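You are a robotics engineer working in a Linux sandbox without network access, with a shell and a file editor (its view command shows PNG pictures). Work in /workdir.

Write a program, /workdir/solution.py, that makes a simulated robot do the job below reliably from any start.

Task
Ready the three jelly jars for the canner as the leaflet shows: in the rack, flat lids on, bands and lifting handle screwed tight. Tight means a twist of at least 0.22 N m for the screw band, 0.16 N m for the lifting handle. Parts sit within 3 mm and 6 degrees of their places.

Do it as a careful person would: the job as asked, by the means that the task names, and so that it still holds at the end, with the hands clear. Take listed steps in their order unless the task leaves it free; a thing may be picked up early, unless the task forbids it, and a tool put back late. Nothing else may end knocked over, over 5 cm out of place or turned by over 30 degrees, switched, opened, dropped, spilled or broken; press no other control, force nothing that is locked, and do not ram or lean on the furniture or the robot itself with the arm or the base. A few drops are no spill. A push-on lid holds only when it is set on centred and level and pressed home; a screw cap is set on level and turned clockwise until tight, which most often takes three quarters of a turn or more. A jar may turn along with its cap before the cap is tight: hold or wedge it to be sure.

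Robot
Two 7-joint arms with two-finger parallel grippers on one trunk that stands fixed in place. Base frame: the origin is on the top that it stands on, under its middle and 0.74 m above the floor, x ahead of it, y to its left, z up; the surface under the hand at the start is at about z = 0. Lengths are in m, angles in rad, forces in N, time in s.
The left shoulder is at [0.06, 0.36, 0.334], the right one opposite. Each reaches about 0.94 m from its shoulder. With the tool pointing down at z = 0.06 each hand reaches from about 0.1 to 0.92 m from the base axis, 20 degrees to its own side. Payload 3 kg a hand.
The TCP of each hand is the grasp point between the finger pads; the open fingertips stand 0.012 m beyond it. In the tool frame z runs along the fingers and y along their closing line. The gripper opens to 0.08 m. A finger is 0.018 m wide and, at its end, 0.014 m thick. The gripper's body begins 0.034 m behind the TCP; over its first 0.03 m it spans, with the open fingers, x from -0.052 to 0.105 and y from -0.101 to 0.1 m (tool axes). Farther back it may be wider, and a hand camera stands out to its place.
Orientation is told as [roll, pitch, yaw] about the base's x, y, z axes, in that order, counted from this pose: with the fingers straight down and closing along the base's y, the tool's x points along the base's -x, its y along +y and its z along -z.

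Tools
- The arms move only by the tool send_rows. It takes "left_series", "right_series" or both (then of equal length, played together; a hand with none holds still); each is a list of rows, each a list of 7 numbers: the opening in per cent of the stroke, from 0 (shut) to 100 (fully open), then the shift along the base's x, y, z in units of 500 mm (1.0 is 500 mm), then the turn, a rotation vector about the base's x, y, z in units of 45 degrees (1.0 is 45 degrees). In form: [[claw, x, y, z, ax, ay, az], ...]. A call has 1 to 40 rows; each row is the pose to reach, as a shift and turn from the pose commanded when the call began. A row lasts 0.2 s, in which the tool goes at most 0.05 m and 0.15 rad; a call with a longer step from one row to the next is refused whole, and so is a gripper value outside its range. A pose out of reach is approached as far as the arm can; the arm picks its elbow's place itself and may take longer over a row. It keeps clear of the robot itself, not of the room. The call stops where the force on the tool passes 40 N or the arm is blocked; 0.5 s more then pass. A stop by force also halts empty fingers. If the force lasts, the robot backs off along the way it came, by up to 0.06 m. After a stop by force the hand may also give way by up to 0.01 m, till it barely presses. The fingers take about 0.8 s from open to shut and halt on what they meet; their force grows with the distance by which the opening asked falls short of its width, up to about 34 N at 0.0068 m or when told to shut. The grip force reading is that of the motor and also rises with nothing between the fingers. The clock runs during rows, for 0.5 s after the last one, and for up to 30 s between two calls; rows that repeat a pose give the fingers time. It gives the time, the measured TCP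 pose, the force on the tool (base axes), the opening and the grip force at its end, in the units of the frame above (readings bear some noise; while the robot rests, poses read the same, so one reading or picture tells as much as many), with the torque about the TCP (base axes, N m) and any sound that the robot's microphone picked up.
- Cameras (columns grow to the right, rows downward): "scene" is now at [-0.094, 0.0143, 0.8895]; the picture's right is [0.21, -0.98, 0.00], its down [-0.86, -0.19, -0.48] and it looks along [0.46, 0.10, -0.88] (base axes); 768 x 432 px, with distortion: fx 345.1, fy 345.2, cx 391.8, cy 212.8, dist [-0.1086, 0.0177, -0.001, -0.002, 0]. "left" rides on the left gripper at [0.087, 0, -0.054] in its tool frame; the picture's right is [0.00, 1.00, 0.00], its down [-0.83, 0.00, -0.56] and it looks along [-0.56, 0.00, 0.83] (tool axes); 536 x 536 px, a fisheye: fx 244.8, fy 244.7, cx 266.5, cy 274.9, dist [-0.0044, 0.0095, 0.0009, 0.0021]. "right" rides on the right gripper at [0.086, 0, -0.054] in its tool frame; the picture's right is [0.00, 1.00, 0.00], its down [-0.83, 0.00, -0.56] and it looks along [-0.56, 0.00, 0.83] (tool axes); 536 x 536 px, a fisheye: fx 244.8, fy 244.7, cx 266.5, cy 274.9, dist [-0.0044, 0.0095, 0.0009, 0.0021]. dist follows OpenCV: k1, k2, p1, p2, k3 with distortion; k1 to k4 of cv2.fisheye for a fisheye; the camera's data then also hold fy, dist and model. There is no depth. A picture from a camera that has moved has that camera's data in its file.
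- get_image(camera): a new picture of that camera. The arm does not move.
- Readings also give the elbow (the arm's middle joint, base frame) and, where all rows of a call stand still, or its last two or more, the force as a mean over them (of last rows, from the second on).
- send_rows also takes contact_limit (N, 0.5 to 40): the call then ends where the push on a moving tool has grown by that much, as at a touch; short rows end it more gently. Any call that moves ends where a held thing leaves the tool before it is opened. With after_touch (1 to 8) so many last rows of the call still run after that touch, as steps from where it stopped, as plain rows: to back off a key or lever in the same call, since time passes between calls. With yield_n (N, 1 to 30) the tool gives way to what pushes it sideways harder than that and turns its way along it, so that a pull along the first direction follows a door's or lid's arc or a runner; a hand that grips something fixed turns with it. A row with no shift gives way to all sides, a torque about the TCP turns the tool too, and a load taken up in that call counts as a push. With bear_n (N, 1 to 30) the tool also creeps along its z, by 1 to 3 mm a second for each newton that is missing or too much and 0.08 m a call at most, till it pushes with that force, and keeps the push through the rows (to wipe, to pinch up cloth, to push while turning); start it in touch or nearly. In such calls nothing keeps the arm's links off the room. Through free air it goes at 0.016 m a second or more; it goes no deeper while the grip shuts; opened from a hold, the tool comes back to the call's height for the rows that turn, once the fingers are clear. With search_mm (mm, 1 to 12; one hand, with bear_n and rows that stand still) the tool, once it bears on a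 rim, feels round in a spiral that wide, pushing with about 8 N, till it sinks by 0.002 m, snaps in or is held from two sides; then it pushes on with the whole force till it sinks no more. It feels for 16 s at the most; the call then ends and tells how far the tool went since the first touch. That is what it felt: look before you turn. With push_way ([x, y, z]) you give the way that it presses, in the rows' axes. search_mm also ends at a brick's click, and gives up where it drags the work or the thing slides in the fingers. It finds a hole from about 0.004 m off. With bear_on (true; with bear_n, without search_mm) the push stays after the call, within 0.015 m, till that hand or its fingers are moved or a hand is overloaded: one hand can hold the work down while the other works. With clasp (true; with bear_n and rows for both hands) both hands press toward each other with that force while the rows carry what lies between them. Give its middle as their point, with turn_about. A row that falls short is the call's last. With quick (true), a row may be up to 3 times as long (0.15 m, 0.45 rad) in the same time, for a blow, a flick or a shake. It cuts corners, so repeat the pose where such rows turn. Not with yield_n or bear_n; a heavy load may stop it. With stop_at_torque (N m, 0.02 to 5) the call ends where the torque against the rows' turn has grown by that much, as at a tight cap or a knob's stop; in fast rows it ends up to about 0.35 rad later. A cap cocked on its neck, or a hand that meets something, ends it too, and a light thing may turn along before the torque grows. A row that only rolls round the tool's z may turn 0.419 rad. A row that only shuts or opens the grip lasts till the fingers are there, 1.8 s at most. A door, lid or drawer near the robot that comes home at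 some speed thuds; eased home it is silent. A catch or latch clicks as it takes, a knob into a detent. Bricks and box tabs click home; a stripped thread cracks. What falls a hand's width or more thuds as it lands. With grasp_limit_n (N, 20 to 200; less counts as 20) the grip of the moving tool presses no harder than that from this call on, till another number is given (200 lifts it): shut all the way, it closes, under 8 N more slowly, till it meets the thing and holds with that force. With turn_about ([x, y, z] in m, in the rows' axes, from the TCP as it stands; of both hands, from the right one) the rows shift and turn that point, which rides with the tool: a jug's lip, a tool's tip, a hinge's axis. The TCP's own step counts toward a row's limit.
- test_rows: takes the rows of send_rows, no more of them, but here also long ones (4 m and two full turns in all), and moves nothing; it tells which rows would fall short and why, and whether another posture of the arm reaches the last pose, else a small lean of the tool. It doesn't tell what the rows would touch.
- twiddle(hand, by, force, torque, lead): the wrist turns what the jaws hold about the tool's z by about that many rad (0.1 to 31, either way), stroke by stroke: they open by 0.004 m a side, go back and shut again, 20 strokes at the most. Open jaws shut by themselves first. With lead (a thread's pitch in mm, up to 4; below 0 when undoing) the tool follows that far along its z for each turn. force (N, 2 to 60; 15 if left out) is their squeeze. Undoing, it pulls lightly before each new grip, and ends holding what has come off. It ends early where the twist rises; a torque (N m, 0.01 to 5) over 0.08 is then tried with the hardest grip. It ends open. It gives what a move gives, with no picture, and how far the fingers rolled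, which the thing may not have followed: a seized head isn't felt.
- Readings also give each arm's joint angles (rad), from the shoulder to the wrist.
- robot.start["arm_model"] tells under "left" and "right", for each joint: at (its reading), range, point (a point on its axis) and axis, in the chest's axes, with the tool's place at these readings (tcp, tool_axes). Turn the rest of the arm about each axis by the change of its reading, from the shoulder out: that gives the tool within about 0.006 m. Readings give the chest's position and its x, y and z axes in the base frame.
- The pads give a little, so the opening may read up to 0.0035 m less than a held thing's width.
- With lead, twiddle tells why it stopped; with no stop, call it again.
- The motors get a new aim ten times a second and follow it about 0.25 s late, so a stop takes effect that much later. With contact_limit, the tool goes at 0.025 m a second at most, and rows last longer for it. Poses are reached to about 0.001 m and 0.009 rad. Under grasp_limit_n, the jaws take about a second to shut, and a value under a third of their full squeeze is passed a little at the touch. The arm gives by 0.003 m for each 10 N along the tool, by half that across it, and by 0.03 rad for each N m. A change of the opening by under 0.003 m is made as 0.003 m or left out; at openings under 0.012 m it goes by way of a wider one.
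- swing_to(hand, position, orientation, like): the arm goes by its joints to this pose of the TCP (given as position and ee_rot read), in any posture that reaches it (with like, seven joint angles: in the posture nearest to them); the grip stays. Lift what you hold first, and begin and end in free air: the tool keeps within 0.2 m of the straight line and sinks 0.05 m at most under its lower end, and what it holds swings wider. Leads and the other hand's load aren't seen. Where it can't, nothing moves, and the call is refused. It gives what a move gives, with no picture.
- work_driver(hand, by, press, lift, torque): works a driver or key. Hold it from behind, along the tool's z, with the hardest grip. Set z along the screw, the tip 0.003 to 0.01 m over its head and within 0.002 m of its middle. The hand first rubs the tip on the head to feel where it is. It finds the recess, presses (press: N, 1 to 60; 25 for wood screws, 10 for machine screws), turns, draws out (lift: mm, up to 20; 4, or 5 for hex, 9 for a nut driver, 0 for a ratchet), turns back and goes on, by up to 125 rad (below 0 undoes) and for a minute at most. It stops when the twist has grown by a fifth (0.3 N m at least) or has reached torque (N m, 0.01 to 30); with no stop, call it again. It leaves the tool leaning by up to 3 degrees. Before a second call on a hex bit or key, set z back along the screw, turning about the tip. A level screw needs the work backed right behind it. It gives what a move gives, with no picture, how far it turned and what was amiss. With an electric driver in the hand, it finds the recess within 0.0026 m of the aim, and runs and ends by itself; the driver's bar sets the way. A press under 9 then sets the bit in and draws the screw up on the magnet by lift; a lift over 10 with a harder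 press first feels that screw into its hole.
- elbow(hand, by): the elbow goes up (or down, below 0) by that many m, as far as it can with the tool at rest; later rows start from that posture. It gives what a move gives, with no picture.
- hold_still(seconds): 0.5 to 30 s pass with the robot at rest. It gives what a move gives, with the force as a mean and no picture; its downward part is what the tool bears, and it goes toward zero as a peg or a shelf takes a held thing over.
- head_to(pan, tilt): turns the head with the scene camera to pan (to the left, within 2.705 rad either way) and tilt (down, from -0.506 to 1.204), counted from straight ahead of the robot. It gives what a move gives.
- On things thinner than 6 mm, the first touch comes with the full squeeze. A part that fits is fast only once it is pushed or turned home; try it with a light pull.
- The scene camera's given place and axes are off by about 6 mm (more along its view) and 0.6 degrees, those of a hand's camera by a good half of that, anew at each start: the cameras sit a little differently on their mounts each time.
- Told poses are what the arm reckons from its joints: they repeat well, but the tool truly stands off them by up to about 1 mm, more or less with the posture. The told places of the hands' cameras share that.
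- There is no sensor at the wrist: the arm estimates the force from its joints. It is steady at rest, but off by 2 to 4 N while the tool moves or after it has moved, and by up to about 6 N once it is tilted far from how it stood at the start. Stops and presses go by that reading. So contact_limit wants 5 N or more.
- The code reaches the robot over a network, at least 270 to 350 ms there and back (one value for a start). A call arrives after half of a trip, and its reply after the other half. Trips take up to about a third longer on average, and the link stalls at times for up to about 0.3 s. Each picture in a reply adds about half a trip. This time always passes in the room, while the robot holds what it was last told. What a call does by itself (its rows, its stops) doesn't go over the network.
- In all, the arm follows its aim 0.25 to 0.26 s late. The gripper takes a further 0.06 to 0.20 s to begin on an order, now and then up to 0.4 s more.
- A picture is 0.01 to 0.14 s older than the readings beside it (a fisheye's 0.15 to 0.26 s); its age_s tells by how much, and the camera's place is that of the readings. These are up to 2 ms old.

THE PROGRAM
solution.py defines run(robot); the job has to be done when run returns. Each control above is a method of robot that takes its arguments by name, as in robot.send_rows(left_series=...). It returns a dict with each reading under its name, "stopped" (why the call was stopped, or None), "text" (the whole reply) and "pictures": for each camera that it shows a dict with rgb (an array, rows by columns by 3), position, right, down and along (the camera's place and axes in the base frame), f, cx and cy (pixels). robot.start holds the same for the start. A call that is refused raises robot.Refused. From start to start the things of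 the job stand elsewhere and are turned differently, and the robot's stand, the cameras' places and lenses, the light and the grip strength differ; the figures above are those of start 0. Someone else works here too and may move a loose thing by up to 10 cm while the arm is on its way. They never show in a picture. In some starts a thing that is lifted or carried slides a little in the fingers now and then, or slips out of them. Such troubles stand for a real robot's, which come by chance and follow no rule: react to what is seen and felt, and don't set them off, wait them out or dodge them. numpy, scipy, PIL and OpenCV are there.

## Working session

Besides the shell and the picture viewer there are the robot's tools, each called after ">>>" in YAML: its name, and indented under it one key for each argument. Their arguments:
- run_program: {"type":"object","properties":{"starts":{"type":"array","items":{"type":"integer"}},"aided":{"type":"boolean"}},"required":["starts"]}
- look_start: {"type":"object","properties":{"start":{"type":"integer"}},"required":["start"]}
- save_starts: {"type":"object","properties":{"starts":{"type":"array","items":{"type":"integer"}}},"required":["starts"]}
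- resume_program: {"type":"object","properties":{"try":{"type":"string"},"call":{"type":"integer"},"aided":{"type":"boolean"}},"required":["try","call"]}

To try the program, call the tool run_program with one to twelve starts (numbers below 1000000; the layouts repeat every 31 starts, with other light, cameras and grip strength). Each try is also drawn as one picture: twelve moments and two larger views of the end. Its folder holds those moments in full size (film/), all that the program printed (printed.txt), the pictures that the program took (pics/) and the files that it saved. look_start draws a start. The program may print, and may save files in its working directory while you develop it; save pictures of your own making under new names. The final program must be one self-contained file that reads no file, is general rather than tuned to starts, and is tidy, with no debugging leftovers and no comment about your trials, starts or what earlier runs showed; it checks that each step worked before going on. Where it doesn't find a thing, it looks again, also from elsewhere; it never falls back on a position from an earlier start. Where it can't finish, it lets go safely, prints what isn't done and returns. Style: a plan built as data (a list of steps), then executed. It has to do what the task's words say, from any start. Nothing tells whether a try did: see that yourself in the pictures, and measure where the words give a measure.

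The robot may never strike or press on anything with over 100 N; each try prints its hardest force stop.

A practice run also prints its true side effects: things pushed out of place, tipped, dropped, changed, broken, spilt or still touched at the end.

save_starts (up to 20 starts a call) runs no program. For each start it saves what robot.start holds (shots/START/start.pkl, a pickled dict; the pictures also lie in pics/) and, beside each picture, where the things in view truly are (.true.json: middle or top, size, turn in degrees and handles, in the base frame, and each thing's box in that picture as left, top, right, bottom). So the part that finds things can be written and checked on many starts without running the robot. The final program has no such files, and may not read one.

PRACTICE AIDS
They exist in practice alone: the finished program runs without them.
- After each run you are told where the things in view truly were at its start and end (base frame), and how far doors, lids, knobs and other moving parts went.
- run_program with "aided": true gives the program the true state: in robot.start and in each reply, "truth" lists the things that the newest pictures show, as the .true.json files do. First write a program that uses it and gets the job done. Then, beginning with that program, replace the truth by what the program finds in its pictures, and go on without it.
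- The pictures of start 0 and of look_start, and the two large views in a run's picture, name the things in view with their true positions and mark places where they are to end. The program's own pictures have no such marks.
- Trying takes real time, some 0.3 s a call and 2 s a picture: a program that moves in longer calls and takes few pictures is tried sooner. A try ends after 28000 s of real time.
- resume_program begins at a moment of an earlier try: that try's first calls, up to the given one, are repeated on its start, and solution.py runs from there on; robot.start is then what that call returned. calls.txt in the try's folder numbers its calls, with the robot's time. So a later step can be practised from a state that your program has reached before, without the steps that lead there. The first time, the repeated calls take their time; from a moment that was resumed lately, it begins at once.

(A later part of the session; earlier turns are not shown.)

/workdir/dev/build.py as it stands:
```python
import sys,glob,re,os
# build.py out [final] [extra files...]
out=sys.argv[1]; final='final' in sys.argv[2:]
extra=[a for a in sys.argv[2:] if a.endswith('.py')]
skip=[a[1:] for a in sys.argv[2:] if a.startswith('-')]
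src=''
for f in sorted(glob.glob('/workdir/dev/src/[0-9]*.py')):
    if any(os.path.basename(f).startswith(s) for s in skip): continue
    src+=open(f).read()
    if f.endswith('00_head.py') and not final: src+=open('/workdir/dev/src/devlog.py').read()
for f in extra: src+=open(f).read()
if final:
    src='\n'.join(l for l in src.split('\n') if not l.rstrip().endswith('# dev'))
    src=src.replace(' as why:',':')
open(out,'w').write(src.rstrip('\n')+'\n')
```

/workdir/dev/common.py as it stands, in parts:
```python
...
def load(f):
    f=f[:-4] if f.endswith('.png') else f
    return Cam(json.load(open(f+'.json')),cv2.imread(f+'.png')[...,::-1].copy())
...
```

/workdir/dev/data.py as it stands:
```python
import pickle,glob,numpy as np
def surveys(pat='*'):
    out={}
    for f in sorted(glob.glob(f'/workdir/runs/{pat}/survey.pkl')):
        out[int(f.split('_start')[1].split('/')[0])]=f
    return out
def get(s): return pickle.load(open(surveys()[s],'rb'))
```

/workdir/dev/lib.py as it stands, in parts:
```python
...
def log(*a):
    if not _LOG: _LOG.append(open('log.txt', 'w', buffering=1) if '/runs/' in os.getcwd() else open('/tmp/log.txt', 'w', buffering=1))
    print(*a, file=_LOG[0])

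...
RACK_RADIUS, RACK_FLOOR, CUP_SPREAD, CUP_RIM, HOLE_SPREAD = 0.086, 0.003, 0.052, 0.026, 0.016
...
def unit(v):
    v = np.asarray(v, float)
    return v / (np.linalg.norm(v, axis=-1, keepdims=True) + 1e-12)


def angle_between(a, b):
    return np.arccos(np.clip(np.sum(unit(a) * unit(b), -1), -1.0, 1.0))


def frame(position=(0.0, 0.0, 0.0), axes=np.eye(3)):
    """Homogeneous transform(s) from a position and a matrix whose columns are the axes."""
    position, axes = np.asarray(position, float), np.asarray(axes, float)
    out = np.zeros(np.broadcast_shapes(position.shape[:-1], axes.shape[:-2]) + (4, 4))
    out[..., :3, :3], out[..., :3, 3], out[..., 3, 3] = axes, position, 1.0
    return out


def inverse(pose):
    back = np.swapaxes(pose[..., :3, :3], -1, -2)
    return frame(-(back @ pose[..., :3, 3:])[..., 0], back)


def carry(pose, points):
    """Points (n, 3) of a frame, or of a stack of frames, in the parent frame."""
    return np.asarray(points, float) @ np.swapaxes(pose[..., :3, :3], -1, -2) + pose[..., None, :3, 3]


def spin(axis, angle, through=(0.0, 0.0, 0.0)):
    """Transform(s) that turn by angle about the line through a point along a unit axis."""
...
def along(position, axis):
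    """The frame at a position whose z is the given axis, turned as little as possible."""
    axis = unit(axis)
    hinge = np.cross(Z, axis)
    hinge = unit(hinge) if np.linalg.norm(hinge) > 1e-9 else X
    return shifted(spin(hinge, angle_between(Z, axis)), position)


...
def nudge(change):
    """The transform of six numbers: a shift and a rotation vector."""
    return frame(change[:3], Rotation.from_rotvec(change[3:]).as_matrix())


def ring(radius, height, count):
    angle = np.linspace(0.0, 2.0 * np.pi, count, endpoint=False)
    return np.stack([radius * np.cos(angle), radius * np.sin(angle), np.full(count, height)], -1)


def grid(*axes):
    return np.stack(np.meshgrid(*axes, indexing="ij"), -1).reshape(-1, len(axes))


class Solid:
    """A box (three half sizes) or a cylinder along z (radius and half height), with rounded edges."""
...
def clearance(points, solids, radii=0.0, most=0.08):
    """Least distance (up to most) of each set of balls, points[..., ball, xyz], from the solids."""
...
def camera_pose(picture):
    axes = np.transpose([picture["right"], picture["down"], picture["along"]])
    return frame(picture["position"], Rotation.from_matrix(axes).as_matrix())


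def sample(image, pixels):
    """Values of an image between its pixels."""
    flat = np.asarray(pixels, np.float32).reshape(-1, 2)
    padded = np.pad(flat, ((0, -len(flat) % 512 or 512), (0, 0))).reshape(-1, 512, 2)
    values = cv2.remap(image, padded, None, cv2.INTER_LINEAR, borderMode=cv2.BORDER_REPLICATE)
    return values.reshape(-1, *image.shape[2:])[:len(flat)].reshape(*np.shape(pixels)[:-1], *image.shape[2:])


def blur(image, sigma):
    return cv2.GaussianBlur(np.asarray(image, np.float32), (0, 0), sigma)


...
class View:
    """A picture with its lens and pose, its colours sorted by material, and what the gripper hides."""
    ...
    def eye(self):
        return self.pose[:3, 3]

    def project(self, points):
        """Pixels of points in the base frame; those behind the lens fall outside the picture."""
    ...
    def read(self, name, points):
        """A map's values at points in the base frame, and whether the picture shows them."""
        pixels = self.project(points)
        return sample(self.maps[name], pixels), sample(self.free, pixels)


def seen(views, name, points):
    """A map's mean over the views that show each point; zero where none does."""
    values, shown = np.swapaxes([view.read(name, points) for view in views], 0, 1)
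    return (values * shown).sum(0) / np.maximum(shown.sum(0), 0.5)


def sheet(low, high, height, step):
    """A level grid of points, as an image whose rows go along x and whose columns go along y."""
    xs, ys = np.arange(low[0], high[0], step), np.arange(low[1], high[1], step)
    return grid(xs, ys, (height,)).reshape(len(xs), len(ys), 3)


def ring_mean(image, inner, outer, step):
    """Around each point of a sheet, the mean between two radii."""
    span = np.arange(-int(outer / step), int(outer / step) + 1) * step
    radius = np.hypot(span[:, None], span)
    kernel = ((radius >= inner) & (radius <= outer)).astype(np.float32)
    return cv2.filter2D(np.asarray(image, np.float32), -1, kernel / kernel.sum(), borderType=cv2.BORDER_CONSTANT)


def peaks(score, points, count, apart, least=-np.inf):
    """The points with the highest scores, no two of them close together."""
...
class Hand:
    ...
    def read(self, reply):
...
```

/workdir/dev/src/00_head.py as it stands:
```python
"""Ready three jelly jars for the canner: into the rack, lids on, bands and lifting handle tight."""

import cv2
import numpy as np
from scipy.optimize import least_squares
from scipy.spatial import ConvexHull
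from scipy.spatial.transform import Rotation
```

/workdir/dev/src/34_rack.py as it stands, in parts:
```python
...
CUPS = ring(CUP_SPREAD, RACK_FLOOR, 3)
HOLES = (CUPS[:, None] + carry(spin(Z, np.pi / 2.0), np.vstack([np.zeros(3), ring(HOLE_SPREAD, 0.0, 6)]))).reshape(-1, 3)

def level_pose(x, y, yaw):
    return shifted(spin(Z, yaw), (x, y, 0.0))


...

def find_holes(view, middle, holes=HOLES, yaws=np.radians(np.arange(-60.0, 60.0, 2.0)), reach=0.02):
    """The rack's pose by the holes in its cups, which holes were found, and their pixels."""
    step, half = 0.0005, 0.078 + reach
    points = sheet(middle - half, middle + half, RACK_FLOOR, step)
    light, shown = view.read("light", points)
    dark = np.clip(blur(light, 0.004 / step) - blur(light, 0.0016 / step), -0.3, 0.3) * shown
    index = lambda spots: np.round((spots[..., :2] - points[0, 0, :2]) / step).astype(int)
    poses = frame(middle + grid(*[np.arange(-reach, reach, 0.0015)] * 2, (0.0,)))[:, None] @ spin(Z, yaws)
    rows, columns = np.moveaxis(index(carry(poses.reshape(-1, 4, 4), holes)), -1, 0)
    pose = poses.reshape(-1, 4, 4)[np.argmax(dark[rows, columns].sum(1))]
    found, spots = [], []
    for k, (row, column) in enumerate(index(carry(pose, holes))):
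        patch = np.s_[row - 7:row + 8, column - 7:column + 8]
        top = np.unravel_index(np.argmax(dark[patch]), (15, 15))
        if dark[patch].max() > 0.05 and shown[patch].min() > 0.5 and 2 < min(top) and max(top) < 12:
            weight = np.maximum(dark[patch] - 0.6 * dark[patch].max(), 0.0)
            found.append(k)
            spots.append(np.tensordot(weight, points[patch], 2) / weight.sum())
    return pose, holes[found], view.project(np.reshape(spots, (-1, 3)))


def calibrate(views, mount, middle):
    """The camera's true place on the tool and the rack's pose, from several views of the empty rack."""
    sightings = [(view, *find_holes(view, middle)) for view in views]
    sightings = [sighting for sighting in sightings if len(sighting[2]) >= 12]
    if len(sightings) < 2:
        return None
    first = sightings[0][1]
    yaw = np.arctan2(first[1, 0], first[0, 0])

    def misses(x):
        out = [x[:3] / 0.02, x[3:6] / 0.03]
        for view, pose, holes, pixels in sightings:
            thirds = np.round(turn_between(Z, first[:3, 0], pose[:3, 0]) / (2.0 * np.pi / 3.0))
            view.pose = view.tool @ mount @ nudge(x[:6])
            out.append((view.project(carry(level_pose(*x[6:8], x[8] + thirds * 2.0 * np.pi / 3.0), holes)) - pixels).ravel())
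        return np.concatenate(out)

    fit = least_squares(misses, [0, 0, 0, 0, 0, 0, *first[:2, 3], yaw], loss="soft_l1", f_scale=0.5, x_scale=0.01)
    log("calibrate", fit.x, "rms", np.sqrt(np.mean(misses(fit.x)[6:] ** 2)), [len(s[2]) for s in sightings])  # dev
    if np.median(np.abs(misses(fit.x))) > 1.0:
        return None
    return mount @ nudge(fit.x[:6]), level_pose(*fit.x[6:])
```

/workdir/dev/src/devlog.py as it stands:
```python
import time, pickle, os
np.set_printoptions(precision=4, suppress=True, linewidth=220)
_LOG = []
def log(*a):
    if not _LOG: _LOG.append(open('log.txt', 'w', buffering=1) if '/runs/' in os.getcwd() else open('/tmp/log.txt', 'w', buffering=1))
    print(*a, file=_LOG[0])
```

View /workdir/dev/a.png

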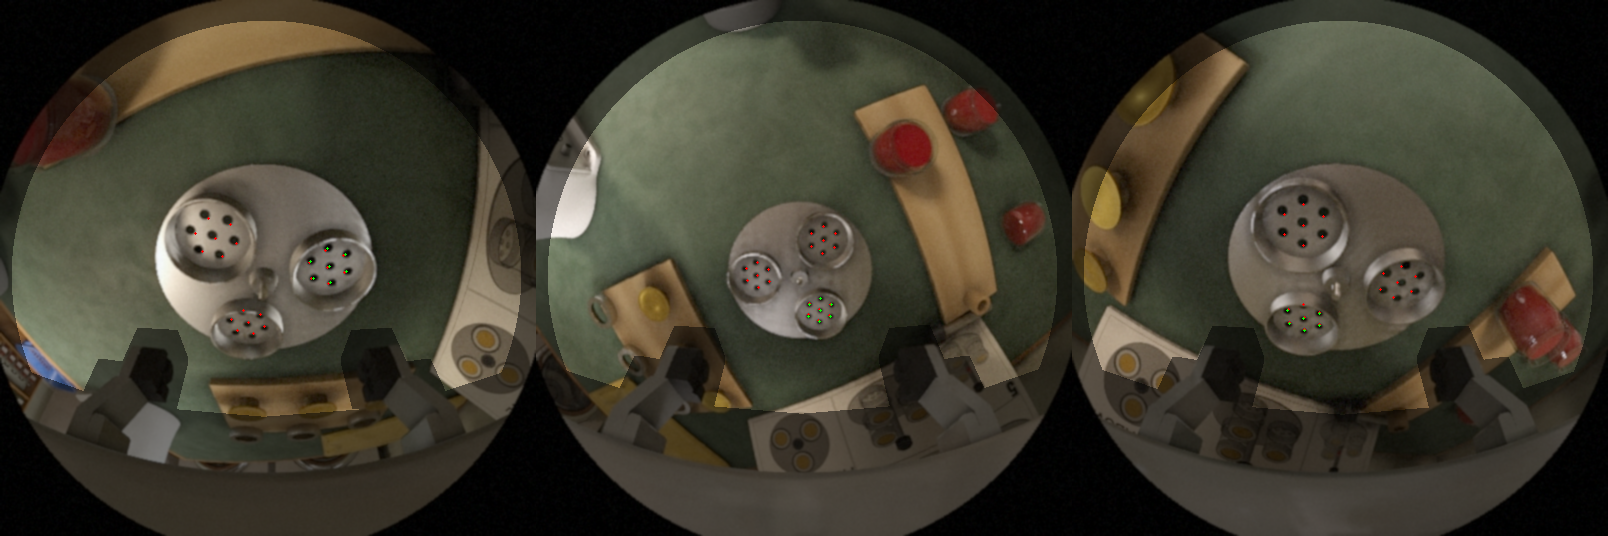

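```bash
cd /workdir; python3 - <<'E'
import re
f='dev/src/34_rack.py'; s=open(f).read()
a=s.index('def find_holes'); b=s.index('def calibrate')
s=s[:a]+'''def find_holes(view, middle, cups=(0, 1, 2), yaws=np.radians(np.arange(-60.0, 60.0, 3.0)), reach=0.03):
    """The rack's rough pose by the holes in the given cups, which holes were found, and their pixels."""
    step, half = 0.0005, 0.082 + reach
    points = sheet(middle - half, middle + half, RACK_FLOOR, step)
    light, shown = view.read("light", points)
    dark = np.clip(blur(light, 0.004 / step) - blur(light, 0.0016 / step), -0.3, 0.3) * shown
    index = lambda spots: tuple(np.moveaxis(np.round((spots[..., :2] - points[0, 0, :2]) / step).astype(int), -1, 0))
    shifts = lambda most, by: grid(*[np.arange(-most, most + 1e-9, by)] * 2, (0.0,))
    poses = (frame(middle + shifts(reach, 0.002))[:, None] @ spin(Z, yaws)).reshape(-1, 4, 4)
    loose = cv2.dilate(dark, np.ones((7, 7), np.uint8))
    pose = poses[np.argmax(loose[index(carry(poses, HOLES[list(cups)].reshape(-1, 3)))].sum(1))]
    found, spots = [], []
    for holes in HOLES[list(cups)]:
        tries = carry(pose, holes) + shifts(0.005, step)[:, None]
        for hole, row, column in zip(holes, *index(tries[np.argmax(dark[index(tries)].sum(1))])):
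            patch = np.s_[row - 7:row + 8, column - 7:column + 8]
            top = np.unravel_index(np.argmax(dark[patch]), (15, 15))
            if dark[patch].max() > 0.05 and shown[patch].min() > 0.5 and 2 < min(top) and max(top) < 12:
                weight = np.maximum(dark[patch] - 0.6 * dark[patch].max(), 0.0)
                found.append(hole)
                spots.append(np.tensordot(weight, points[patch], 2) / weight.sum())
    return pose, np.reshape(found, (-1, 3)), view.project(np.reshape(spots, (-1, 3)))


'''+s[b:]
s=s.replace("HOLES = (CUPS[:, None] + carry(spin(Z, np.pi / 2.0), np.vstack([np.zeros(3), ring(HOLE_SPREAD, 0.0, 6)]))).reshape(-1, 3)","HOLES = CUPS[:, None] + carry(spin(Z, np.pi / 2.0), np.vstack([np.zeros(3), ring(HOLE_SPREAD, 0.0, 6)]))")
open(f,'w').write(s)
E
python3 dev/build.py dev/lib.py; cat > dev/t1.py <<'E'
import sys; sys.path.insert(0,'dev')
from data import *
import common, lib
from lib import *
lib.log=print
for s in surveys():
    D=get(s); t=np.array([t for t in D['truth'] if 'rack' in t['name']][0]['centre'])*[1,1,0]
    for side in ('left','right'):
        R=[r for r in D['rec'] if r['tag']=='rack' and r['side']==side]
        M=inverse(R[0]['tool'])@camera_pose(R[0]['pic'])
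        V=[View(r['pic'],r['tool']@M,r['tool'],r['width']) for r in R]
        S=[(v,*find_holes(v,t+[.006,-.005,0])) for v in V]
        def mis(x):
            o=[]
            for v,p,h,px in S:
                c=CUPS[np.argmin(np.linalg.norm(h[:,None]-CUPS,axis=2),1)]
                hh=c*[x[9],x[9],0]+(h-c)*x[10]+[0,0,x[11]]
                v.pose=v.tool@M@nudge(x[:6]); o.append((v.project(carry(level_pose(*x[6:9]),hh))-px).ravel())
            return np.concatenate(o+[[(x[11]-.003)/.0001]])
        f=least_squares(mis,[0]*6+[t[0],t[1],0,1,1,.003],loss='soft_l1',f_scale=.5,x_scale=.01)
        print(s,side,[len(a[2]) for a in S],(f.x[:3]*1000).round(1),np.degrees(f.x[3:6]).round(2),((f.x[6:8]-t[:2])*1000).round(1),np.degrees(f.x[8]).round(2),(f.x[9:11]*[52,16]).round(2),np.sqrt(np.mean(mis(f.x)**2)).round(2))
E
python3 dev/t1.py
```

```text
1 left [19, 20, 14] [0.1 0.7 9.1] [ 0.19 -0.03  0.24] [-1.3 -0.1] -0.01 [52.2  15.93] 0.31
1 right [20, 19, 21] [-4.4  0.3  4.9] [ 0.16  0.5  -0.07] [-1.  0.] 0.09 [52.55 16.05] 0.22
18 left [21, 21, 15] [ 2.3 -2.6 -0.6] [-0.34 -0.04 -0.49] [-0.5 -0.1] -0.16 [51.97 16.1 ] 0.31
18 right [18, 19, 15] [0.4 2.9 2.8] [-0.1   0.63 -0.69] [-0.2  0.7] 0.41 [52.55 16.23] 0.38
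24 left [20, 21, 14] [0.6 0.5 1.3] [ 0.26 -0.41 -0.06] [-1.1 -0.3] 0.03 [52.05 16.12] 0.37
24 right [20, 18, 21] [ 1.7 -3.2 -1. ] [0.36 0.05 1.78] [-0.8 -0.2] -1.36 [52.55 16.21] 0.22
27 left [21, 21, 21] [-0.3 -4.6  0.5] [-0.16  0.02  5.13] [-1.1  0. ] -5.12 [52.01 16.07] 0.12
27 right [20, 20, 15] [-0.8  4.2  4. ] [0.46 0.47 0.02] [-0.9  0.8] 0.16 [52.15 16.11] 0.32
3 left [21, 21, 21] [-1.4  1.8  5.9] [ 0.83 -0.01  0.87] [-0.6 -0.2] -0.84 [52.1  15.98] 0.16
3 right [20, 21, 15] [ 0.3  0.7 -6.2] [0.3  0.08 0.42] [-0.4 -0.4] -0.03 [51.86 16.25] 0.42
4 left [21, 21, 21] [ 2.6 -1.6  2.9] [-0.11 -0.89 10.41] [-0.8 -0. ] -10.49 [51.86 15.97] 0.16
4 right [20, 17, 15] [-2.1  1.4 -1.6] [ 0.28  0.05 -0.73] [0.5 0.3] 0.84 [52.35 16.13] 0.34
```

```bash
cd /workdir; python3 - <<'E'
f='dev/src/34_rack.py'; s=open(f).read()
s=s.replace('''            if dark[patch].max() > 0.05 and shown[patch].min() > 0.5 and 2 < min(top) and max(top) < 12:
''','''            sight = view.eye - points[row, column]
            at_rim = points[row, column] + sight * (CUP_RIM - RACK_FLOOR) / sight[2] - carry(pose, holes)[0]
            whole = shown[patch].min() > 0.5 and np.hypot(*at_rim[:2]) < 0.026
            if whole and dark[patch].max() > 0.05 and 2 < min(top) and max(top) < 12:
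''').replace("x[:3] / 0.02, x[3:6] / 0.03","x[:3] / 0.01, x[3:6] / 0.01")
open(f,'w').write(s)
E
python3 dev/build.py dev/lib.py; cat >> dev/data.py <<'E'
import os
def calibrated(s,lib):
    D=get(s); t=np.array([t for t in D['truth'] if 'rack' in t['name']][0]['centre'])*[1,1,0]
    f=f'/workdir/dev/cal{s}.pkl'
    if not os.path.exists(f):
        C={}
        for side in ('left','right'):
            R=[r for r in D['rec'] if r['tag']=='rack' and r['side']==side]
            M=lib.inverse(R[0]['tool'])@lib.camera_pose(R[0]['pic'])
            V=[lib.View(r['pic'],r['tool']@M,r['tool'],r['width']) for r in R]
            C[side]=(*lib.calibrate(V,M,t),np.median([v.felt for v in V],0))
        pickle.dump(C,open(f,'wb'))
    C=pickle.load(open(f,'rb'))
    for r in D['rec']:
        if r['side']!='scene': r['view']=lib.View(r['pic'],r['tool']@C[r['side']][0],r['tool'],r['width'],C[r['side']][2])
    D['cal']=C; D['T']=lambda n:sorted([t for t in D['truth'] if t['name'].endswith(n)],key=lambda t:t['centre'])
    return D
def show(rgb,gain=1.0): return (255*np.clip(rgb*gain/255,0,1)**.6)[...,::-1].astype(np.uint8).copy()
E
cat > dev/t1.py <<'E'
import sys; sys.path.insert(0,'dev')
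from data import *
import common, lib
from lib import *
lib.log=print
ims=[]
def cut(v,c,axis,w,h,res=0.0002):
    axis=unit(axis); side=unit(np.cross(axis,v.eye-c))
    a=np.arange(-w/2,w/2,res); b=np.arange(h/2,-h/2,-res)
    P=c+a[None,:,None]*side+b[:,None,None]*axis
    im=show(cv2.remap(v.rgb,v.project(P).astype(np.float32),None,cv2.INTER_CUBIC),1.6)
    for i in range(-8,9):
        for j in range(-8,9): cv2.circle(im,(int((i*.01+w/2)/res),int((h/2-j*.01)/res)),2 if i*j==0 else 1,(0,255,255),-1)
    print(np.degrees(angle_between(axis,v.eye-c)).round(),np.linalg.norm(v.eye-c).round(3),end='; ')
    return im
for s in surveys():
    D=calibrated(s,lib)
    for t in D['T']('jar'):
        if t['tilt']>80:
            c=np.array(t['centre']); y=np.radians(t['yaw']+90); ax=np.array([np.cos(y),np.sin(y),0])
            v=min((r['view'] for r in D['rec'][1:] if sample(r['view'].free,r['view'].project(c[None]))[0]>.5),key=lambda v:np.linalg.norm(v.eye-c)+0.3*abs(unit(v.eye-c)@ax))
            ims.append(cut(v,c,ax,0.075,0.085))
ims+=[ims[0]*0]*(8-len(ims))
cv2.imwrite('dev/a.png',np.vstack([np.hstack(ims[:4]),np.hstack(ims[4:8])]))
E
python3 dev/t1.py
```

```text
calibrate [ 0.0002  0.0004  0.0096  0.002  -0.0005 -0.      0.3509 -0.11    0.0054] rms 0.15319159659789283 [15, 20]
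calibrate [-0.0042  0.0003  0.0069  0.0023  0.0082 -0.      0.3511 -0.11    0.0004] rms 0.23491693030000152 [20, 19, 21]
77.0 0.162; calibrate [ 0.0027 -0.0022 -0.0003 -0.0049 -0.0027 -0.0021  0.3514 -0.0103 -0.0086] rms 0.17503293588965768 [16, 14]
calibrate [ 0.0026  0.0026  0.0047 -0.0006  0.0022  0.0013  0.3514 -0.01   -0.0086] rms 0.28552576676727126 [15, 19]
91.0 0.17; calibrate [ 0.0001 -0.0008  0.0016 -0.0001 -0.0036 -0.0009  0.3512 -0.1098  0.0032] rms 0.20788970504426466 [12, 21]
calibrate [ 0.0015 -0.0034  0.0012  0.005   0.0014  0.0009  0.3512 -0.1102  0.0064] rms 0.2324708772028205 [19, 18, 21]
calibrate [-0.0009 -0.0045  0.0006 -0.0021  0.0004  0.0002  0.3509  0.1899  0.    ] rms 0.13734176319709587 [21, 21, 21]
calibrate [ 0.0002  0.0026  0.0047  0.0028  0.0027  0.0019  0.3515  0.1902 -0.0008] rms 0.224832568146788 [14, 15]
93.0 0.171; 91.0 0.171; calibrate [-0.0014  0.0017  0.0062  0.0139 -0.0001  0.      0.3514  0.1898  0.0005] rms 0.16244088968696416 [21, 21, 21]
calibrate [ 0.0005  0.0003 -0.0062  0.0039  0.0004  0.0011  0.3517  0.1897  0.0067] rms 0.2668445586698964 [16, 16, 12]
91.0 0.164; calibrate [ 0.0017 -0.0021  0.0024 -0.002  -0.0121  0.0002  0.3511  0.1899 -0.0015] rms 0.17839264247328937 [21, 21, 21]
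calibrate [-0.0018  0.0002  0.0001  0.0004 -0.0013 -0.0006  0.3529  0.1901  0.0001] rms 0.20218318664112814 [16, 13]
89.0 0.168; 93.0 0.168; 
```

View /workdir/dev/a.png

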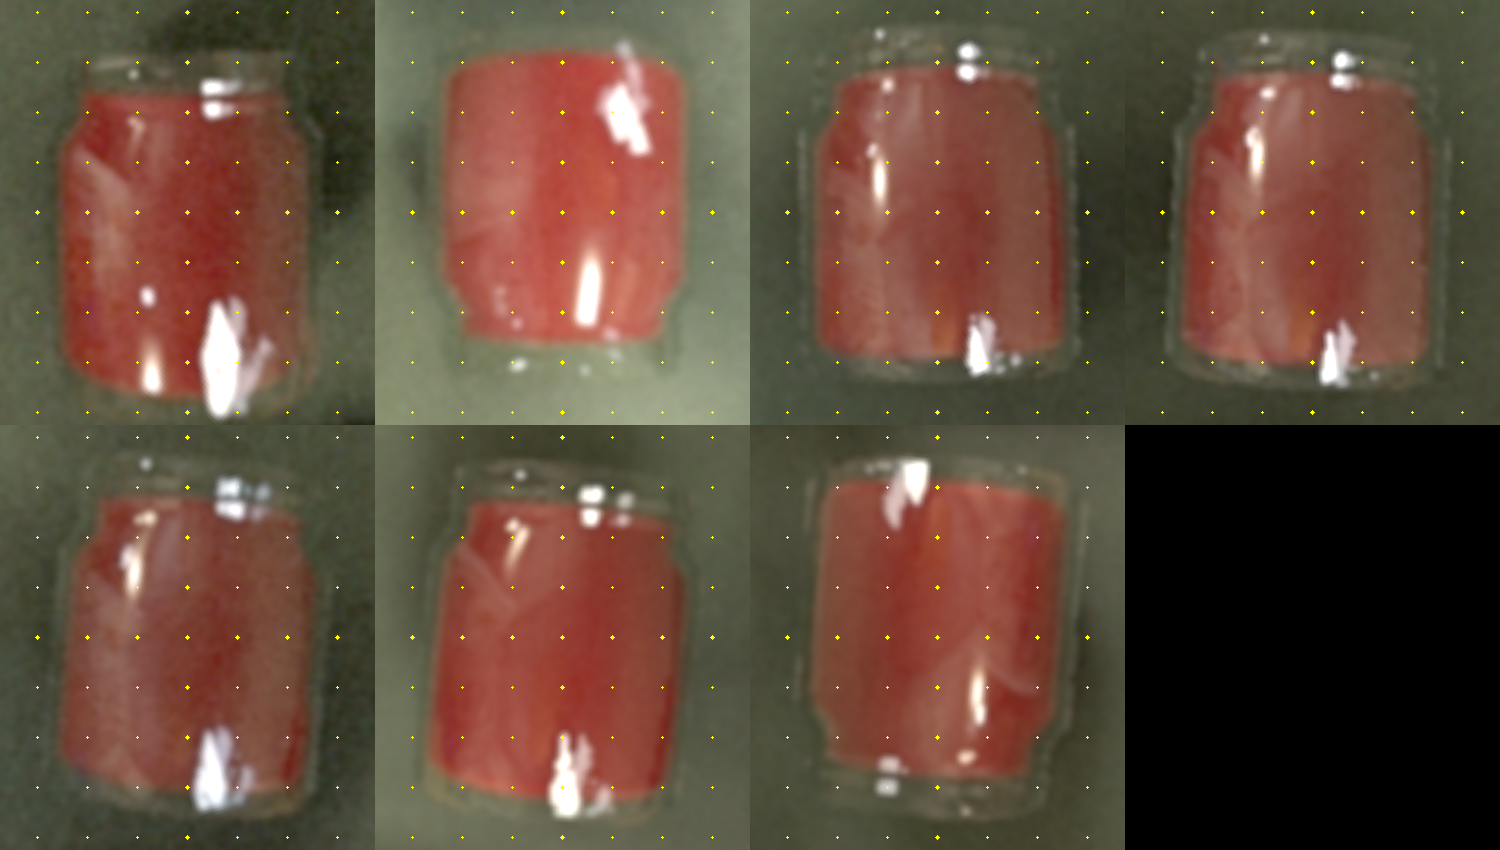

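```bash
cd /workdir; cat > dev/t1.py <<'E'
import sys; sys.path.insert(0,'dev')
from data import *
import common, lib
from lib import *
def flat(v,c,w,res=0.0003):
    a=np.arange(-w/2,w/2,res); d=unit((c-v.eye)*[1,1,0]); e=np.cross(d,Z)
    P=c+a[None,:,None]*e-a[:,None,None]*d
    im=show(cv2.remap(v.rgb,v.project(P).astype(np.float32),None,cv2.INTER_CUBIC),1.2)
    for i in range(-4,5):
        for p in ((i,0),(0,i)): cv2.circle(im,(int((p[0]*.01+w/2)/res),int((w/2-p[1]*.01)/res)),1,(0,0,255),-1)
    return im
rows=[]
for s in (1,4,27,24):
    D=calibrated(s,lib); row=[]
    near=lambda c:min((r['view'] for r in D['rec'][1:] if sample(r['view'].free,r['view'].project(c[None]))[0]>.5 and r['tag'].split()[-1]==nm),key=lambda v:np.linalg.norm(v.eye-c)+0.1*angle_between(c-v.eye,v.pose[:3,2]))
    nm='band'
    for t in D['T']('band'): c=np.array(t['centre'])+[0,0,.007]; row.append(flat(near(c),c,0.08))
    nm='lid'; c=np.array(D['T']('lid')[1]['centre'])+[0,0,.002]; row.append(flat(near(c),c,0.08))
    nm='handle'; c=np.array(D['T']('handle')[0]['centre']); row.append(cv2.resize(flat(near(c),c,0.16),row[0].shape[:2]))
    rows.append(np.hstack(row))
cv2.imwrite('dev/a.png',np.vstack(rows))
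E
python3 dev/t1.py
```

```text
(no output)
```

View /workdir/dev/a.png

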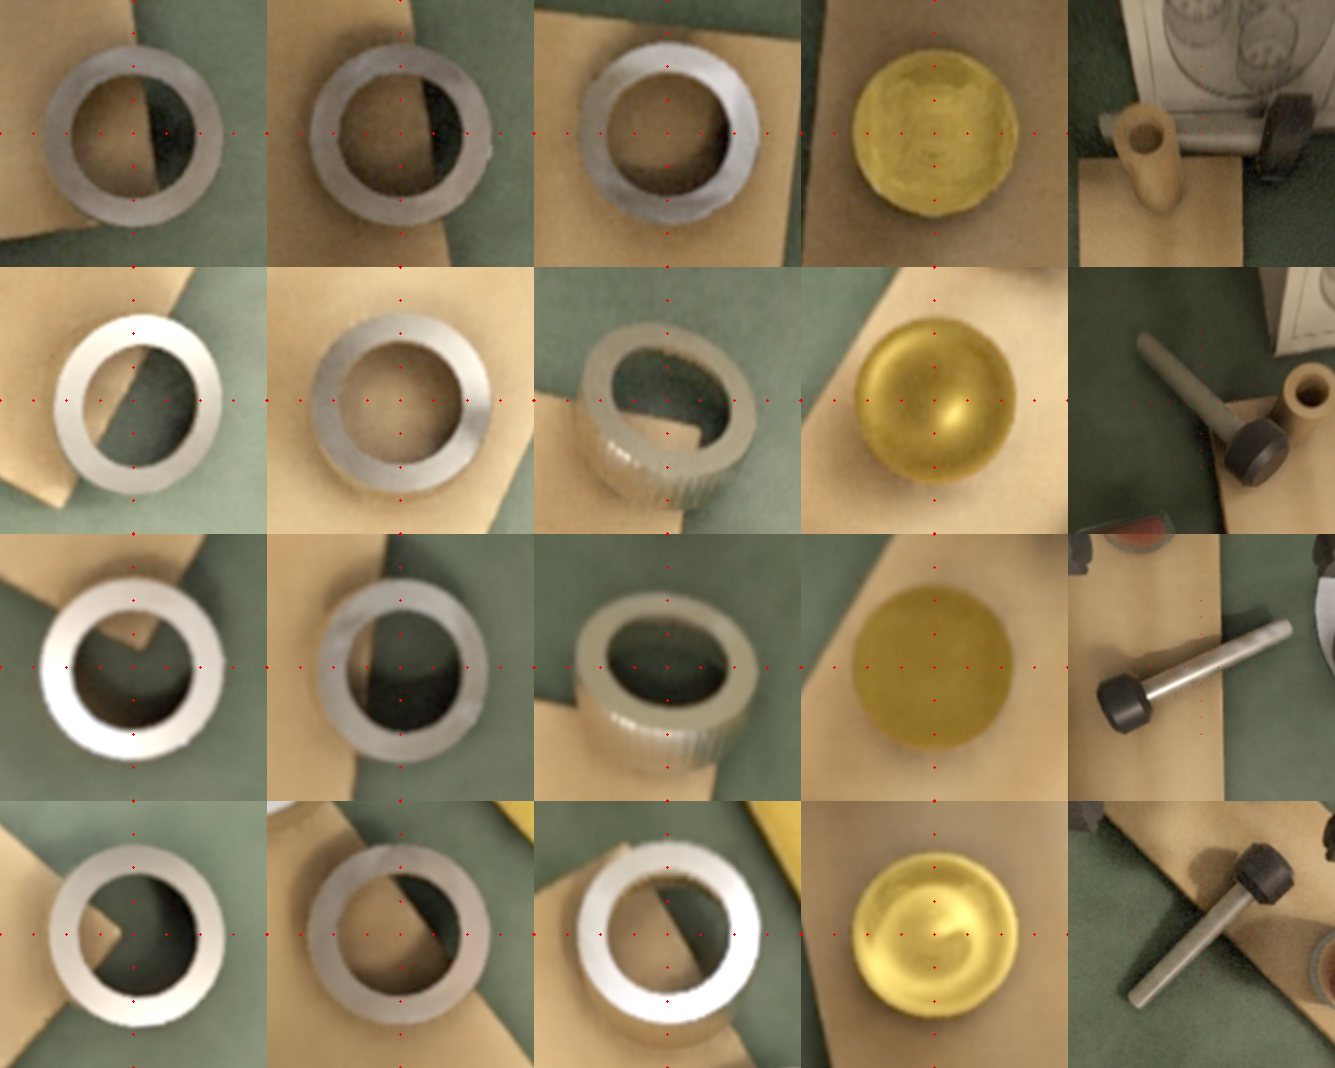

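```bash
cd /workdir/dev/src; cat > 32_fit.py <<'E'
# --------------------------------------------------------------------------- fitting outlines

def circle_edge(radius, height, facing=1.0, count=48):
    """Points of a circle about z, with the way (out or in) in which the seen surface ends."""
    return ring(radius, height, count), ring(facing, 0.0, count)


def join(*edges):
    return tuple(np.vstack(part) for part in zip(*edges))


def silhouette(profile, eye, spacing=0.003):
    """Outline of a turned shape (radius and height, from the bottom up) as seen from a point."""
    profile = np.asarray(profile, float)
    start, end = profile[:-1], profile[1:]
    normal = unit((end - start)[:, ::-1] * (1.0, -1.0))
    cosine = (np.sum(normal * start, 1) - normal[:, 1] * eye[2]) / (normal[:, 0] * np.hypot(*eye[:2]) + 1e-12)
    limit = np.arccos(np.clip(cosine, -1.0, 1.0))
    share = lambda length: (np.arange(round(length / spacing)) + 0.5)[:, None] / max(round(length / spacing), 1)
    rows = []
    for k in range(len(start)):
        if abs(cosine[k]) < 1.0:
            a, b = np.r_[start[k], limit[k], normal[k]], np.r_[end[k], limit[k], normal[k]]
            rows.append(a + share(np.linalg.norm(b - a)) * (b - a))
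        if k:
            a, b = np.r_[start[k], limit[k - 1], normal[k - 1]], np.r_[start[k], limit[k], normal[k]]
            rows.append(a + share(start[k, 0] * abs(limit[k] - limit[k - 1])) * (b - a))
    rows = np.vstack(rows)
    radius, height, angle, out, up = np.vstack([rows, rows * (1, 1, -1, 1, 1)]).T
    way = np.stack([np.cos(angle + np.arctan2(eye[1], eye[0])), np.sin(angle + np.arctan2(eye[1], eye[0])), 0 * angle], -1)
    points, rough = way * radius[:, None] + height[:, None] * Z, way * out[:, None] + up[:, None] * Z
    sight, around = unit(eye - points), np.cross(Z, way)
    across = np.cross(around, sight)
    on_face = np.abs(np.sum(rough * sight, 1)) < 1e-6
    normals = unit(np.where(on_face[:, None], rough, across * np.sign(np.sum(across * rough, 1))[:, None]))
    ray = points[:, None] + sight[:, None] * np.linspace(-0.05, 0.05, 26)[:, None]
    inside = np.hypot(ray[..., 0], ray[..., 1]) < np.interp(ray[..., 2], profile[:, 1], profile[:, 0]) - 0.0005
    return points[~inside.any(1)], normals[~inside.any(1)]


def hidden(points, eye, solids):
    """Which points lie behind one of the solids."""
    if not len(points):
        return np.zeros(0, bool)
    depth = np.linspace(0.0, 1.0, 25)[1:, None] ** 2
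    return clearance(points[:, None] + (eye - points)[:, None] * depth, solids, most=0.002) < 0.0


def free_motions(pose, shifts=(X, Y, Z), turns=None):
    """The small motions that a fit may use, about the pose's own origin; it may tip unless told otherwise."""
    turns = pose[:3, :2].T if turns is None else turns
    return np.array([[*way, 0, 0, 0] for way in shifts] + [[0, 0, 0, *(25.0 * np.asarray(way))] for way in turns], float)


def moved(pose, change):
    return frame(pose[:3, 3] + change[:3], nudge(change)[:3, :3] @ pose[:3, :3])


def find_edges(view, shape, pose, reach, hiders):
    """For the outline points that a view shows: points, pixels, pixel normals, offsets to edges, strengths."""
    points, normals = shape.outline(carry(inverse(pose), [view.eye])[0])
    points, normals = carry(pose, points), normals @ pose[:3, :3].T
    keep = (sample(view.free, view.project(points)) > 0.5) & ~hidden(points, view.eye, hiders)
    points, normals = points[keep], normals[keep]
    pixels = view.project(points)
    across = unit(view.project(points + 1e-4 * normals) - pixels)
    span = max(reach * view.focal[0] / np.linalg.norm(pose[:3, 3] - view.eye), 1.5)
    offsets = np.arange(-np.ceil(span) - 1.5, np.ceil(span) + 2.0, 0.5)
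    line = sample(view.rgb, pixels[:, None] + offsets[:, None] * across[:, None])
    strength, offsets = shape.contrast(line[:, :-4], line[:, 4:]), offsets[2:-2]
    crest = (strength[:, 1:-1] >= strength[:, :-2]) & (strength[:, 1:-1] > strength[:, 2:])
    worth = np.maximum(strength[:, 1:-1], 0.0) ** 0.5 * crest * np.exp(-0.7 * (offsets[1:-1] / span) ** 2)
    rows, best = np.arange(len(points)), np.argmax(worth, 1) + 1
    before, top, after = (strength[rows, best + k] for k in (-1, 0, 1))
    fine = np.clip(0.25 * (before - after) / np.minimum(before - 2.0 * top + after, -1e-9), -0.25, 0.25)
    return points, pixels, across, offsets[best] + fine, np.clip(top, 0.0, 1.0) * (worth[rows, best - 1] > 0.0)


def fit(views, shape, pose, reaches=(0.008, 0.005, 0.003, 0.002, 0.0015), motions=free_motions, hiders=()):
    """Moves a shape onto the edges in the views. Gives its pose and the share of its outline that fits."""
    for reach in reaches:
        ways, slopes, offsets, weights = motions(pose), [], [], []
        for view in views:
            points, pixels, across, offset, strength = find_edges(view, shape, pose, reach, hiders)
            steps = ways[:, None, :3] + np.cross(ways[:, None, 3:], points - pose[:3, 3])
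            slopes.append(np.sum((view.project(points + 1e-5 * steps) - pixels) * across, -1).T / 1e-5)
            offsets.append(offset)
            weights.append(strength)
        slopes, offsets, weights = np.vstack(slopes), np.concatenate(offsets), np.concatenate(weights)
        change = np.zeros(len(ways))
        for slack in 250.0 * reach * np.array([3.0, 2.0, 1.5, 1.2, 1.2]):
            weight = weights / (1.0 + ((offsets - slopes @ change) / max(slack, 0.6)) ** 2)
            normal = (slopes.T * weight) @ slopes + np.eye(len(ways)) / 0.002 ** 2
            change = np.linalg.solve(normal, (slopes.T * weight) @ offsets)
        pose = moved(pose, change @ ways)
    return pose, agreement(views, shape, pose, hiders)


def agreement(views, shape, pose, hiders=()):
    """The share of a shape's outline that lies on edges; low as well where little of it shows."""
    offsets, strengths = np.hstack([find_edges(view, shape, pose, 0.0015, hiders)[3:] for view in views])
    return np.sum(strengths * np.exp(-0.5 * (offsets / 0.9) ** 2)) / max(len(offsets), 25)


def best_fit(views, shape, poses, keep=3, **options):
    """The best fit from several first guesses."""
    rough = sorted((fit(views, shape, pose, (0.009, 0.006, 0.004), **options) for pose in poses), key=lambda f: -f[1])
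    return max((fit(views, shape, pose, (0.004, 0.003, 0.002, 0.0015), **options) for pose, _ in rough[:keep]),
               key=lambda f: f[1])


def step_of(weights, full, floor=12.0):
    """Contrast: how far a mix of red, green and blue falls from inside to outside, against the brightness."""
    return lambda inner, outer: (inner - outer) @ np.float32(weights) / (full * ((inner + outer).mean(-1) / 2.0 + floor))


def any_step(inner, outer):
    """Contrast of any change in brightness or, counting more, in colour."""
    change = np.log((inner + 8.0) / (outer + 8.0))
    light = change.mean(-1)
    return np.sqrt(np.minimum(light ** 2, 0.05 + 0.1 * light ** 2) + 8.0 * np.var(change, -1)) / 0.2


E
cat > 36_things.py <<'E'
# --------------------------------------------------------------------------- the things and how they look

def leaning(tilt, count):
    """Axes that lean by tilt degrees, all round."""
    return list(ring(np.sin(np.radians(tilt)), np.cos(np.radians(tilt)), count))


class Kind:
    """A turned part: its frame lies in its middle, with z toward the end that belongs on top."""

    name = ""
    parts = ()                # cylinders that make it up: radius, bottom, top
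    contrast = None
    least_fit = 0.5

    @property
    def bottom(self):
        return self.parts[0][1]

    def solids(self, pose):
        return [Solid(pose @ frame((low + high) / 2.0 * Z), (radius, (high - low) / 2.0))
                for radius, low, high in self.parts]

    def points(self):
        return np.vstack([ring(radius, height, 12) for radius, low, high in self.parts
                          for height in np.linspace(low, high, int((high - low) / 0.02) + 2)])

    def fit(self, views, poses, **options):
        return best_fit(views, self, poses, **options)


class Jar(Kind):
    name = "jar"
    parts = ((0.027, -0.031, 0.016), (0.0225, 0.016, 0.031))
    jelly = ((0.0, -0.028), (0.0215, -0.028), (0.024, -0.0255), (0.024, 0.0115), (0.0197, 0.018), (0.0197, 0.0235),
             (0.0, 0.0235))
    contrast = staticmethod(step_of((0.65, -1.0, 0.3), 0.12))

    def outline(self, eye):
        return silhouette(self.jelly, eye)

    def guesses(self, views, low, high):
        points = sheet(low, high, 0.035, 0.003)
        score = ring_mean(seen(views, "jelly", points), 0.0, 0.024, 0.003)
        return [[along(spot, axis) for axis in [Z] + leaning(25, 4) + leaning(90, 8)]
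                for spot in peaks(score, points, 5, 0.04, 0.35)]

    def fit(self, views, poses, **options):
        """The jelly narrows toward the mouth; both ways round are tried."""
        found = best_fit(views, self, poses, **options)
        flipped = fit(views, self, found[0] @ spin(X, np.pi, -0.002 * Z), (0.004, 0.003, 0.002, 0.0015), **options)
        log("     jar ways", found[1], flipped[1])  # dev
        return max(found, flipped, key=lambda f: f[1] + 0.03 * f[0][2, 2])


class Lid(Kind):
    name = "lid"
    parts = ((0.0245, -0.0025, 0.0025),)
    contrast = staticmethod(step_of((0.15, 0.75, -1.6), 0.2))

    def outline(self, eye):
        return silhouette(((0.0, -0.0015), (0.0245, -0.0015), (0.0245, 0.002), (0.0, 0.002)), eye)

    def guesses(self, views, low, high):
        found = []
        for height in (0.03, 0.008):
            points = sheet(low, high, height, 0.003)
            gold = seen(views, "gold", points)
            score = ring_mean(gold, 0.0, 0.023, 0.003) - 2.0 * ring_mean(gold, 0.028, 0.04, 0.003)
            found += [[frame(spot)] for spot in peaks(score, points, 4, 0.04, 0.3)]
        return found


class Band(Kind):
    name = "band"
    parts = ((0.028, -0.0075, 0.0075),)
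    contrast = staticmethod(step_of((-0.3, 0.0, 1.0), 0.15))

    def outline(self, eye):
        return join(circle_edge(0.0272, 0.007), circle_edge(0.0185, 0.007, -1.0, 36))

    def guesses(self, views, low, high):
        points = sheet(low, high, 0.024, 0.002)
        grey = seen(views, "grey", points)
        score = (ring_mean(grey, 0.018, 0.027, 0.002) - 0.5 * ring_mean(grey, 0.0, 0.012, 0.002)
                 - ring_mean(grey, 0.033, 0.04, 0.002))
        return [[along(spot - 0.007 * axis, axis) for axis in [Z] + leaning(20, 6)]
                for spot in peaks(score, points, 6, 0.035, 0.15)]


class Handle(Kind):
    name = "handle"
    parts = ((0.0065, -0.06, 0.038), (0.017, 0.038, 0.06))
    shape = ((0.0, -0.06), (0.006, -0.06), (0.006, 0.038), (0.013, 0.0381), (0.0165, 0.042), (0.0165, 0.056),
             (0.013, 0.06), (0.0, 0.06))
    contrast = staticmethod(any_step)

    def outline(self, eye):
        return silhouette(self.shape, eye)

    def guesses(self, views, low, high):
        step = 0.002
        points = sheet(low, high, 0.017, step)
        grey = seen(views, "grey", points).astype(np.float32)
        offsets, ways = sheet((-0.06, -0.06), (0.061, 0.061), 0.0, step), ring(1.0, 0.0, 48)[:24]
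        scores = []
        for way in ways:
            within, aside = np.abs(offsets @ way) < 0.056, np.abs(offsets @ np.cross(Z, way))
            tube, flanks = within & (aside < 0.006), within & (aside > 0.012) & (aside < 0.02)
            scores.append(cv2.filter2D(grey, -1, (tube / tube.sum() - 0.7 * flanks / flanks.sum()).astype(np.float32)))
        found = []
        for spot in peaks(np.max(scores, 0), points, 4, 0.03, 0.1):
            way = ways[np.argmax(np.array(scores)[:, np.all(points == spot, -1)])]
            found.append([along(spot + slide * way, side * way + 0.1 * Z)
                          for side in (-1.0, 1.0) for slide in (-0.018, -0.006, 0.006, 0.018)])
        return found


JAR, LID, BAND, HANDLE = Jar(), Lid(), Band(), Handle()


E
cd /workdir; python3 dev/build.py dev/lib.py; cat > dev/t2.py <<'E'
import sys; sys.path.insert(0,'dev')
from data import *
import common, lib
from lib import *
K={k.name:k for k in (JAR,LID,BAND,HANDLE)}
def desc(p): 
    a=p[:3,2]; return 'tilt %3.0f az %4.0f'%(np.degrees(np.arccos(a[2])),np.degrees(np.arctan2(a[1],a[0])))
names=sys.argv[1].split(','); SS=list(map(int,sys.argv[2:])) or list(surveys())
for s in SS:
    D=calibrated(s,lib); c=D['cal']['left'][1][:3,3]
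    for n in names:
        k=K[n]; side='left' if n in('jar','handle') else 'right'; sg=1 if side=='left' else -1
        V=[r['view'] for r in D['rec'] if r['tag']=='over' and r['side']==side]
        ys=sorted([c[1]+sg*0.06,c[1]+sg*0.45]); t0=time.time()
        G=k.guesses(V,(0.08,ys[0]),(0.66,ys[1])); out=[]
        for g in G:
            p,sc=k.fit(V,g); T=min(D['T'](n),key=lambda t:np.linalg.norm(t['centre']-p[:3,3]))
            e=(p[:3,3]-T['centre'])*1000
            if np.linalg.norm(e)>25: out.append('  false %.2f'%sc); continue
            C=[r['view'] for r in D['rec'] if r['tag'].endswith(n)]
            C=sorted(C,key=lambda v:np.linalg.norm(v.eye+v.pose[:3,2]*np.linalg.norm(v.eye-p[:3,3])-p[:3,3]))[:2]
            p2,sc2=k.fit(C,[p])
            out.append('  %.2f %s %s | close %.2f %s %s | true tilt %d yaw %d'%(sc,e.round(1),desc(p),sc2,((p2[:3,3]-T['centre'])*1000).round(1),desc(p2),T['tilt'],T['yaw']))
        print(s,n,'%.1fs'%(time.time()-t0)); print('\n'.join(out))
E
python3 dev/t2.py jar; grep "jar ways" /tmp/log.txt | awk '{printf "%.2f/%.2f ",$3,$4}'
```

```text
1 jar 0.7s
  0.68 [-0.8 -0.2  0.7] tilt   3 az  113 | close 0.73 [  3.8  -1.3 -14.2] tilt 169 az   -5 | true tilt 0 yaw -151
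  0.72 [-0.7  1.7 -0.4] tilt  89 az   90 | close 0.71 [-0.8  1.1  0.5] tilt  93 az   89 | true tilt 90 yaw -1
  0.57 [-0.3 -0.6  2.1] tilt   3 az  124 | close 0.63 [-0.1 -2.1 -5.5] tilt   4 az -137 | true tilt 0 yaw 49
18 jar 0.9s
  0.74 [-1.2  2.3 -3.3] tilt  19 az   96 | close 0.74 [-0.3  1.5  5.3] tilt  17 az   88 | true tilt 21 yaw 101
  0.53 [ 0.2 -0.1  0.5] tilt   3 az  108 | close 0.66 [ 1.2 -0.1  1.6] tilt   3 az  116 | true tilt 0 yaw -90
  0.83 [-3.6  0.4 -4.3] tilt  88 az -175 | close 0.86 [-0.5 -0.3 -1.9] tilt  89 az -175 | true tilt 90 yaw -85
  0.30 [-11.   -1.9   5.3] tilt 156 az   43 | close 0.25 [-9.1 -2.5 -3.4] tilt  23 az -151 | true tilt 90 yaw -85
24 jar 1.0s
  0.75 [-2.5 -0.6 -1.6] tilt  18 az  176 | close 0.46 [ -4.4  -2.2 -14.3] tilt  16 az  147 | true tilt 19 yaw -8
  0.67 [-0.2 -0.8  0.5] tilt   2 az  102 | close 0.63 [ 0.1 -0.2  0.3] tilt   0 az   67 | true tilt 0 yaw -81
  0.61 [-0.9  0.1 -0.6] tilt   3 az  118 | close 0.65 [ 0.2 -0.   1.4] tilt   4 az  142 | true tilt 0 yaw -60
  false 0.25
  false 0.20
27 jar 0.7s
  0.58 [-0.   0.1  1.8] tilt   4 az  121 | close 0.65 [-0.1  0.3  2.8] tilt   2 az  170 | true tilt 0 yaw -90
  0.75 [-0.7  0.9  0.4] tilt  90 az   90 | close 0.88 [-0.1  1.2  0.5] tilt  92 az   91 | true tilt 92 yaw 0
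  0.76 [-1.   0.9  1.4] tilt  88 az   95 | close 0.89 [-0.8  0.5  0.8] tilt  92 az   95 | true tilt 92 yaw 8
3 jar 0.7s
  0.65 [-1.6  0.9 -2.4] tilt  21 az   87 | close 0.60 [-0.4  0.2  7.5] tilt  15 az   88 | true tilt 18 yaw -110
  0.82 [ 0.8 -2.4 -3.2] tilt  22 az  -89 | close 0.61 [ 1.3 -1.1 -0.1] tilt  24 az  -87 | true tilt 21 yaw -40
  0.70 [-1.   2.  -2.6] tilt  85 az   89 | close 0.81 [0.4 1.2 0.1] tilt  89 az   91 | true tilt 88 yaw 6
4 jar 0.7s
  0.77 [-2.2  0.4 -0.7] tilt   6 az   29 | close 0.70 [ 3.5 -0.8 -7.5] tilt   9 az  113 | true tilt 0 yaw -115
  0.80 [-0.3  1.2 -1. ] tilt  89 az   94 | close 0.81 [-0.1  1.   0.4] tilt  92 az   95 | true tilt 92 yaw -170
  0.79 [-1.6  1.  -1. ] tilt  85 az   98 | close 0.88 [-0.7  0.5  0.3] tilt  88 az   99 | true tilt 88 yaw 14
0.68/0.55 0.58/0.73 0.72/0.57 0.71/0.62 0.57/0.54 0.63/0.63 0.74/0.71 0.74/0.72 0.53/0.50 0.66/0.65 0.83/0.70 0.86/0.66 0.23/0.30 0.24/0.25 0.75/0.64 0.46/0.49 0.67/0.66 0.63/0.56 0.61/0.50 0.65/0.68 0.25/0.24 0.20/0.23 0.58/0.53 0.65/0.62 0.75/0.61 0.88/0.62 0.76/0.58 0.89/0.64 0.65/0.58 0.60/0.62 0.82/0.63 0.61/0.49 0.70/0.54 0.81/0.64 0.77/0.75 0.70/0.71 0.80/0.59 0.81/0.58 0.79/0.59 0.88/0.70 
```

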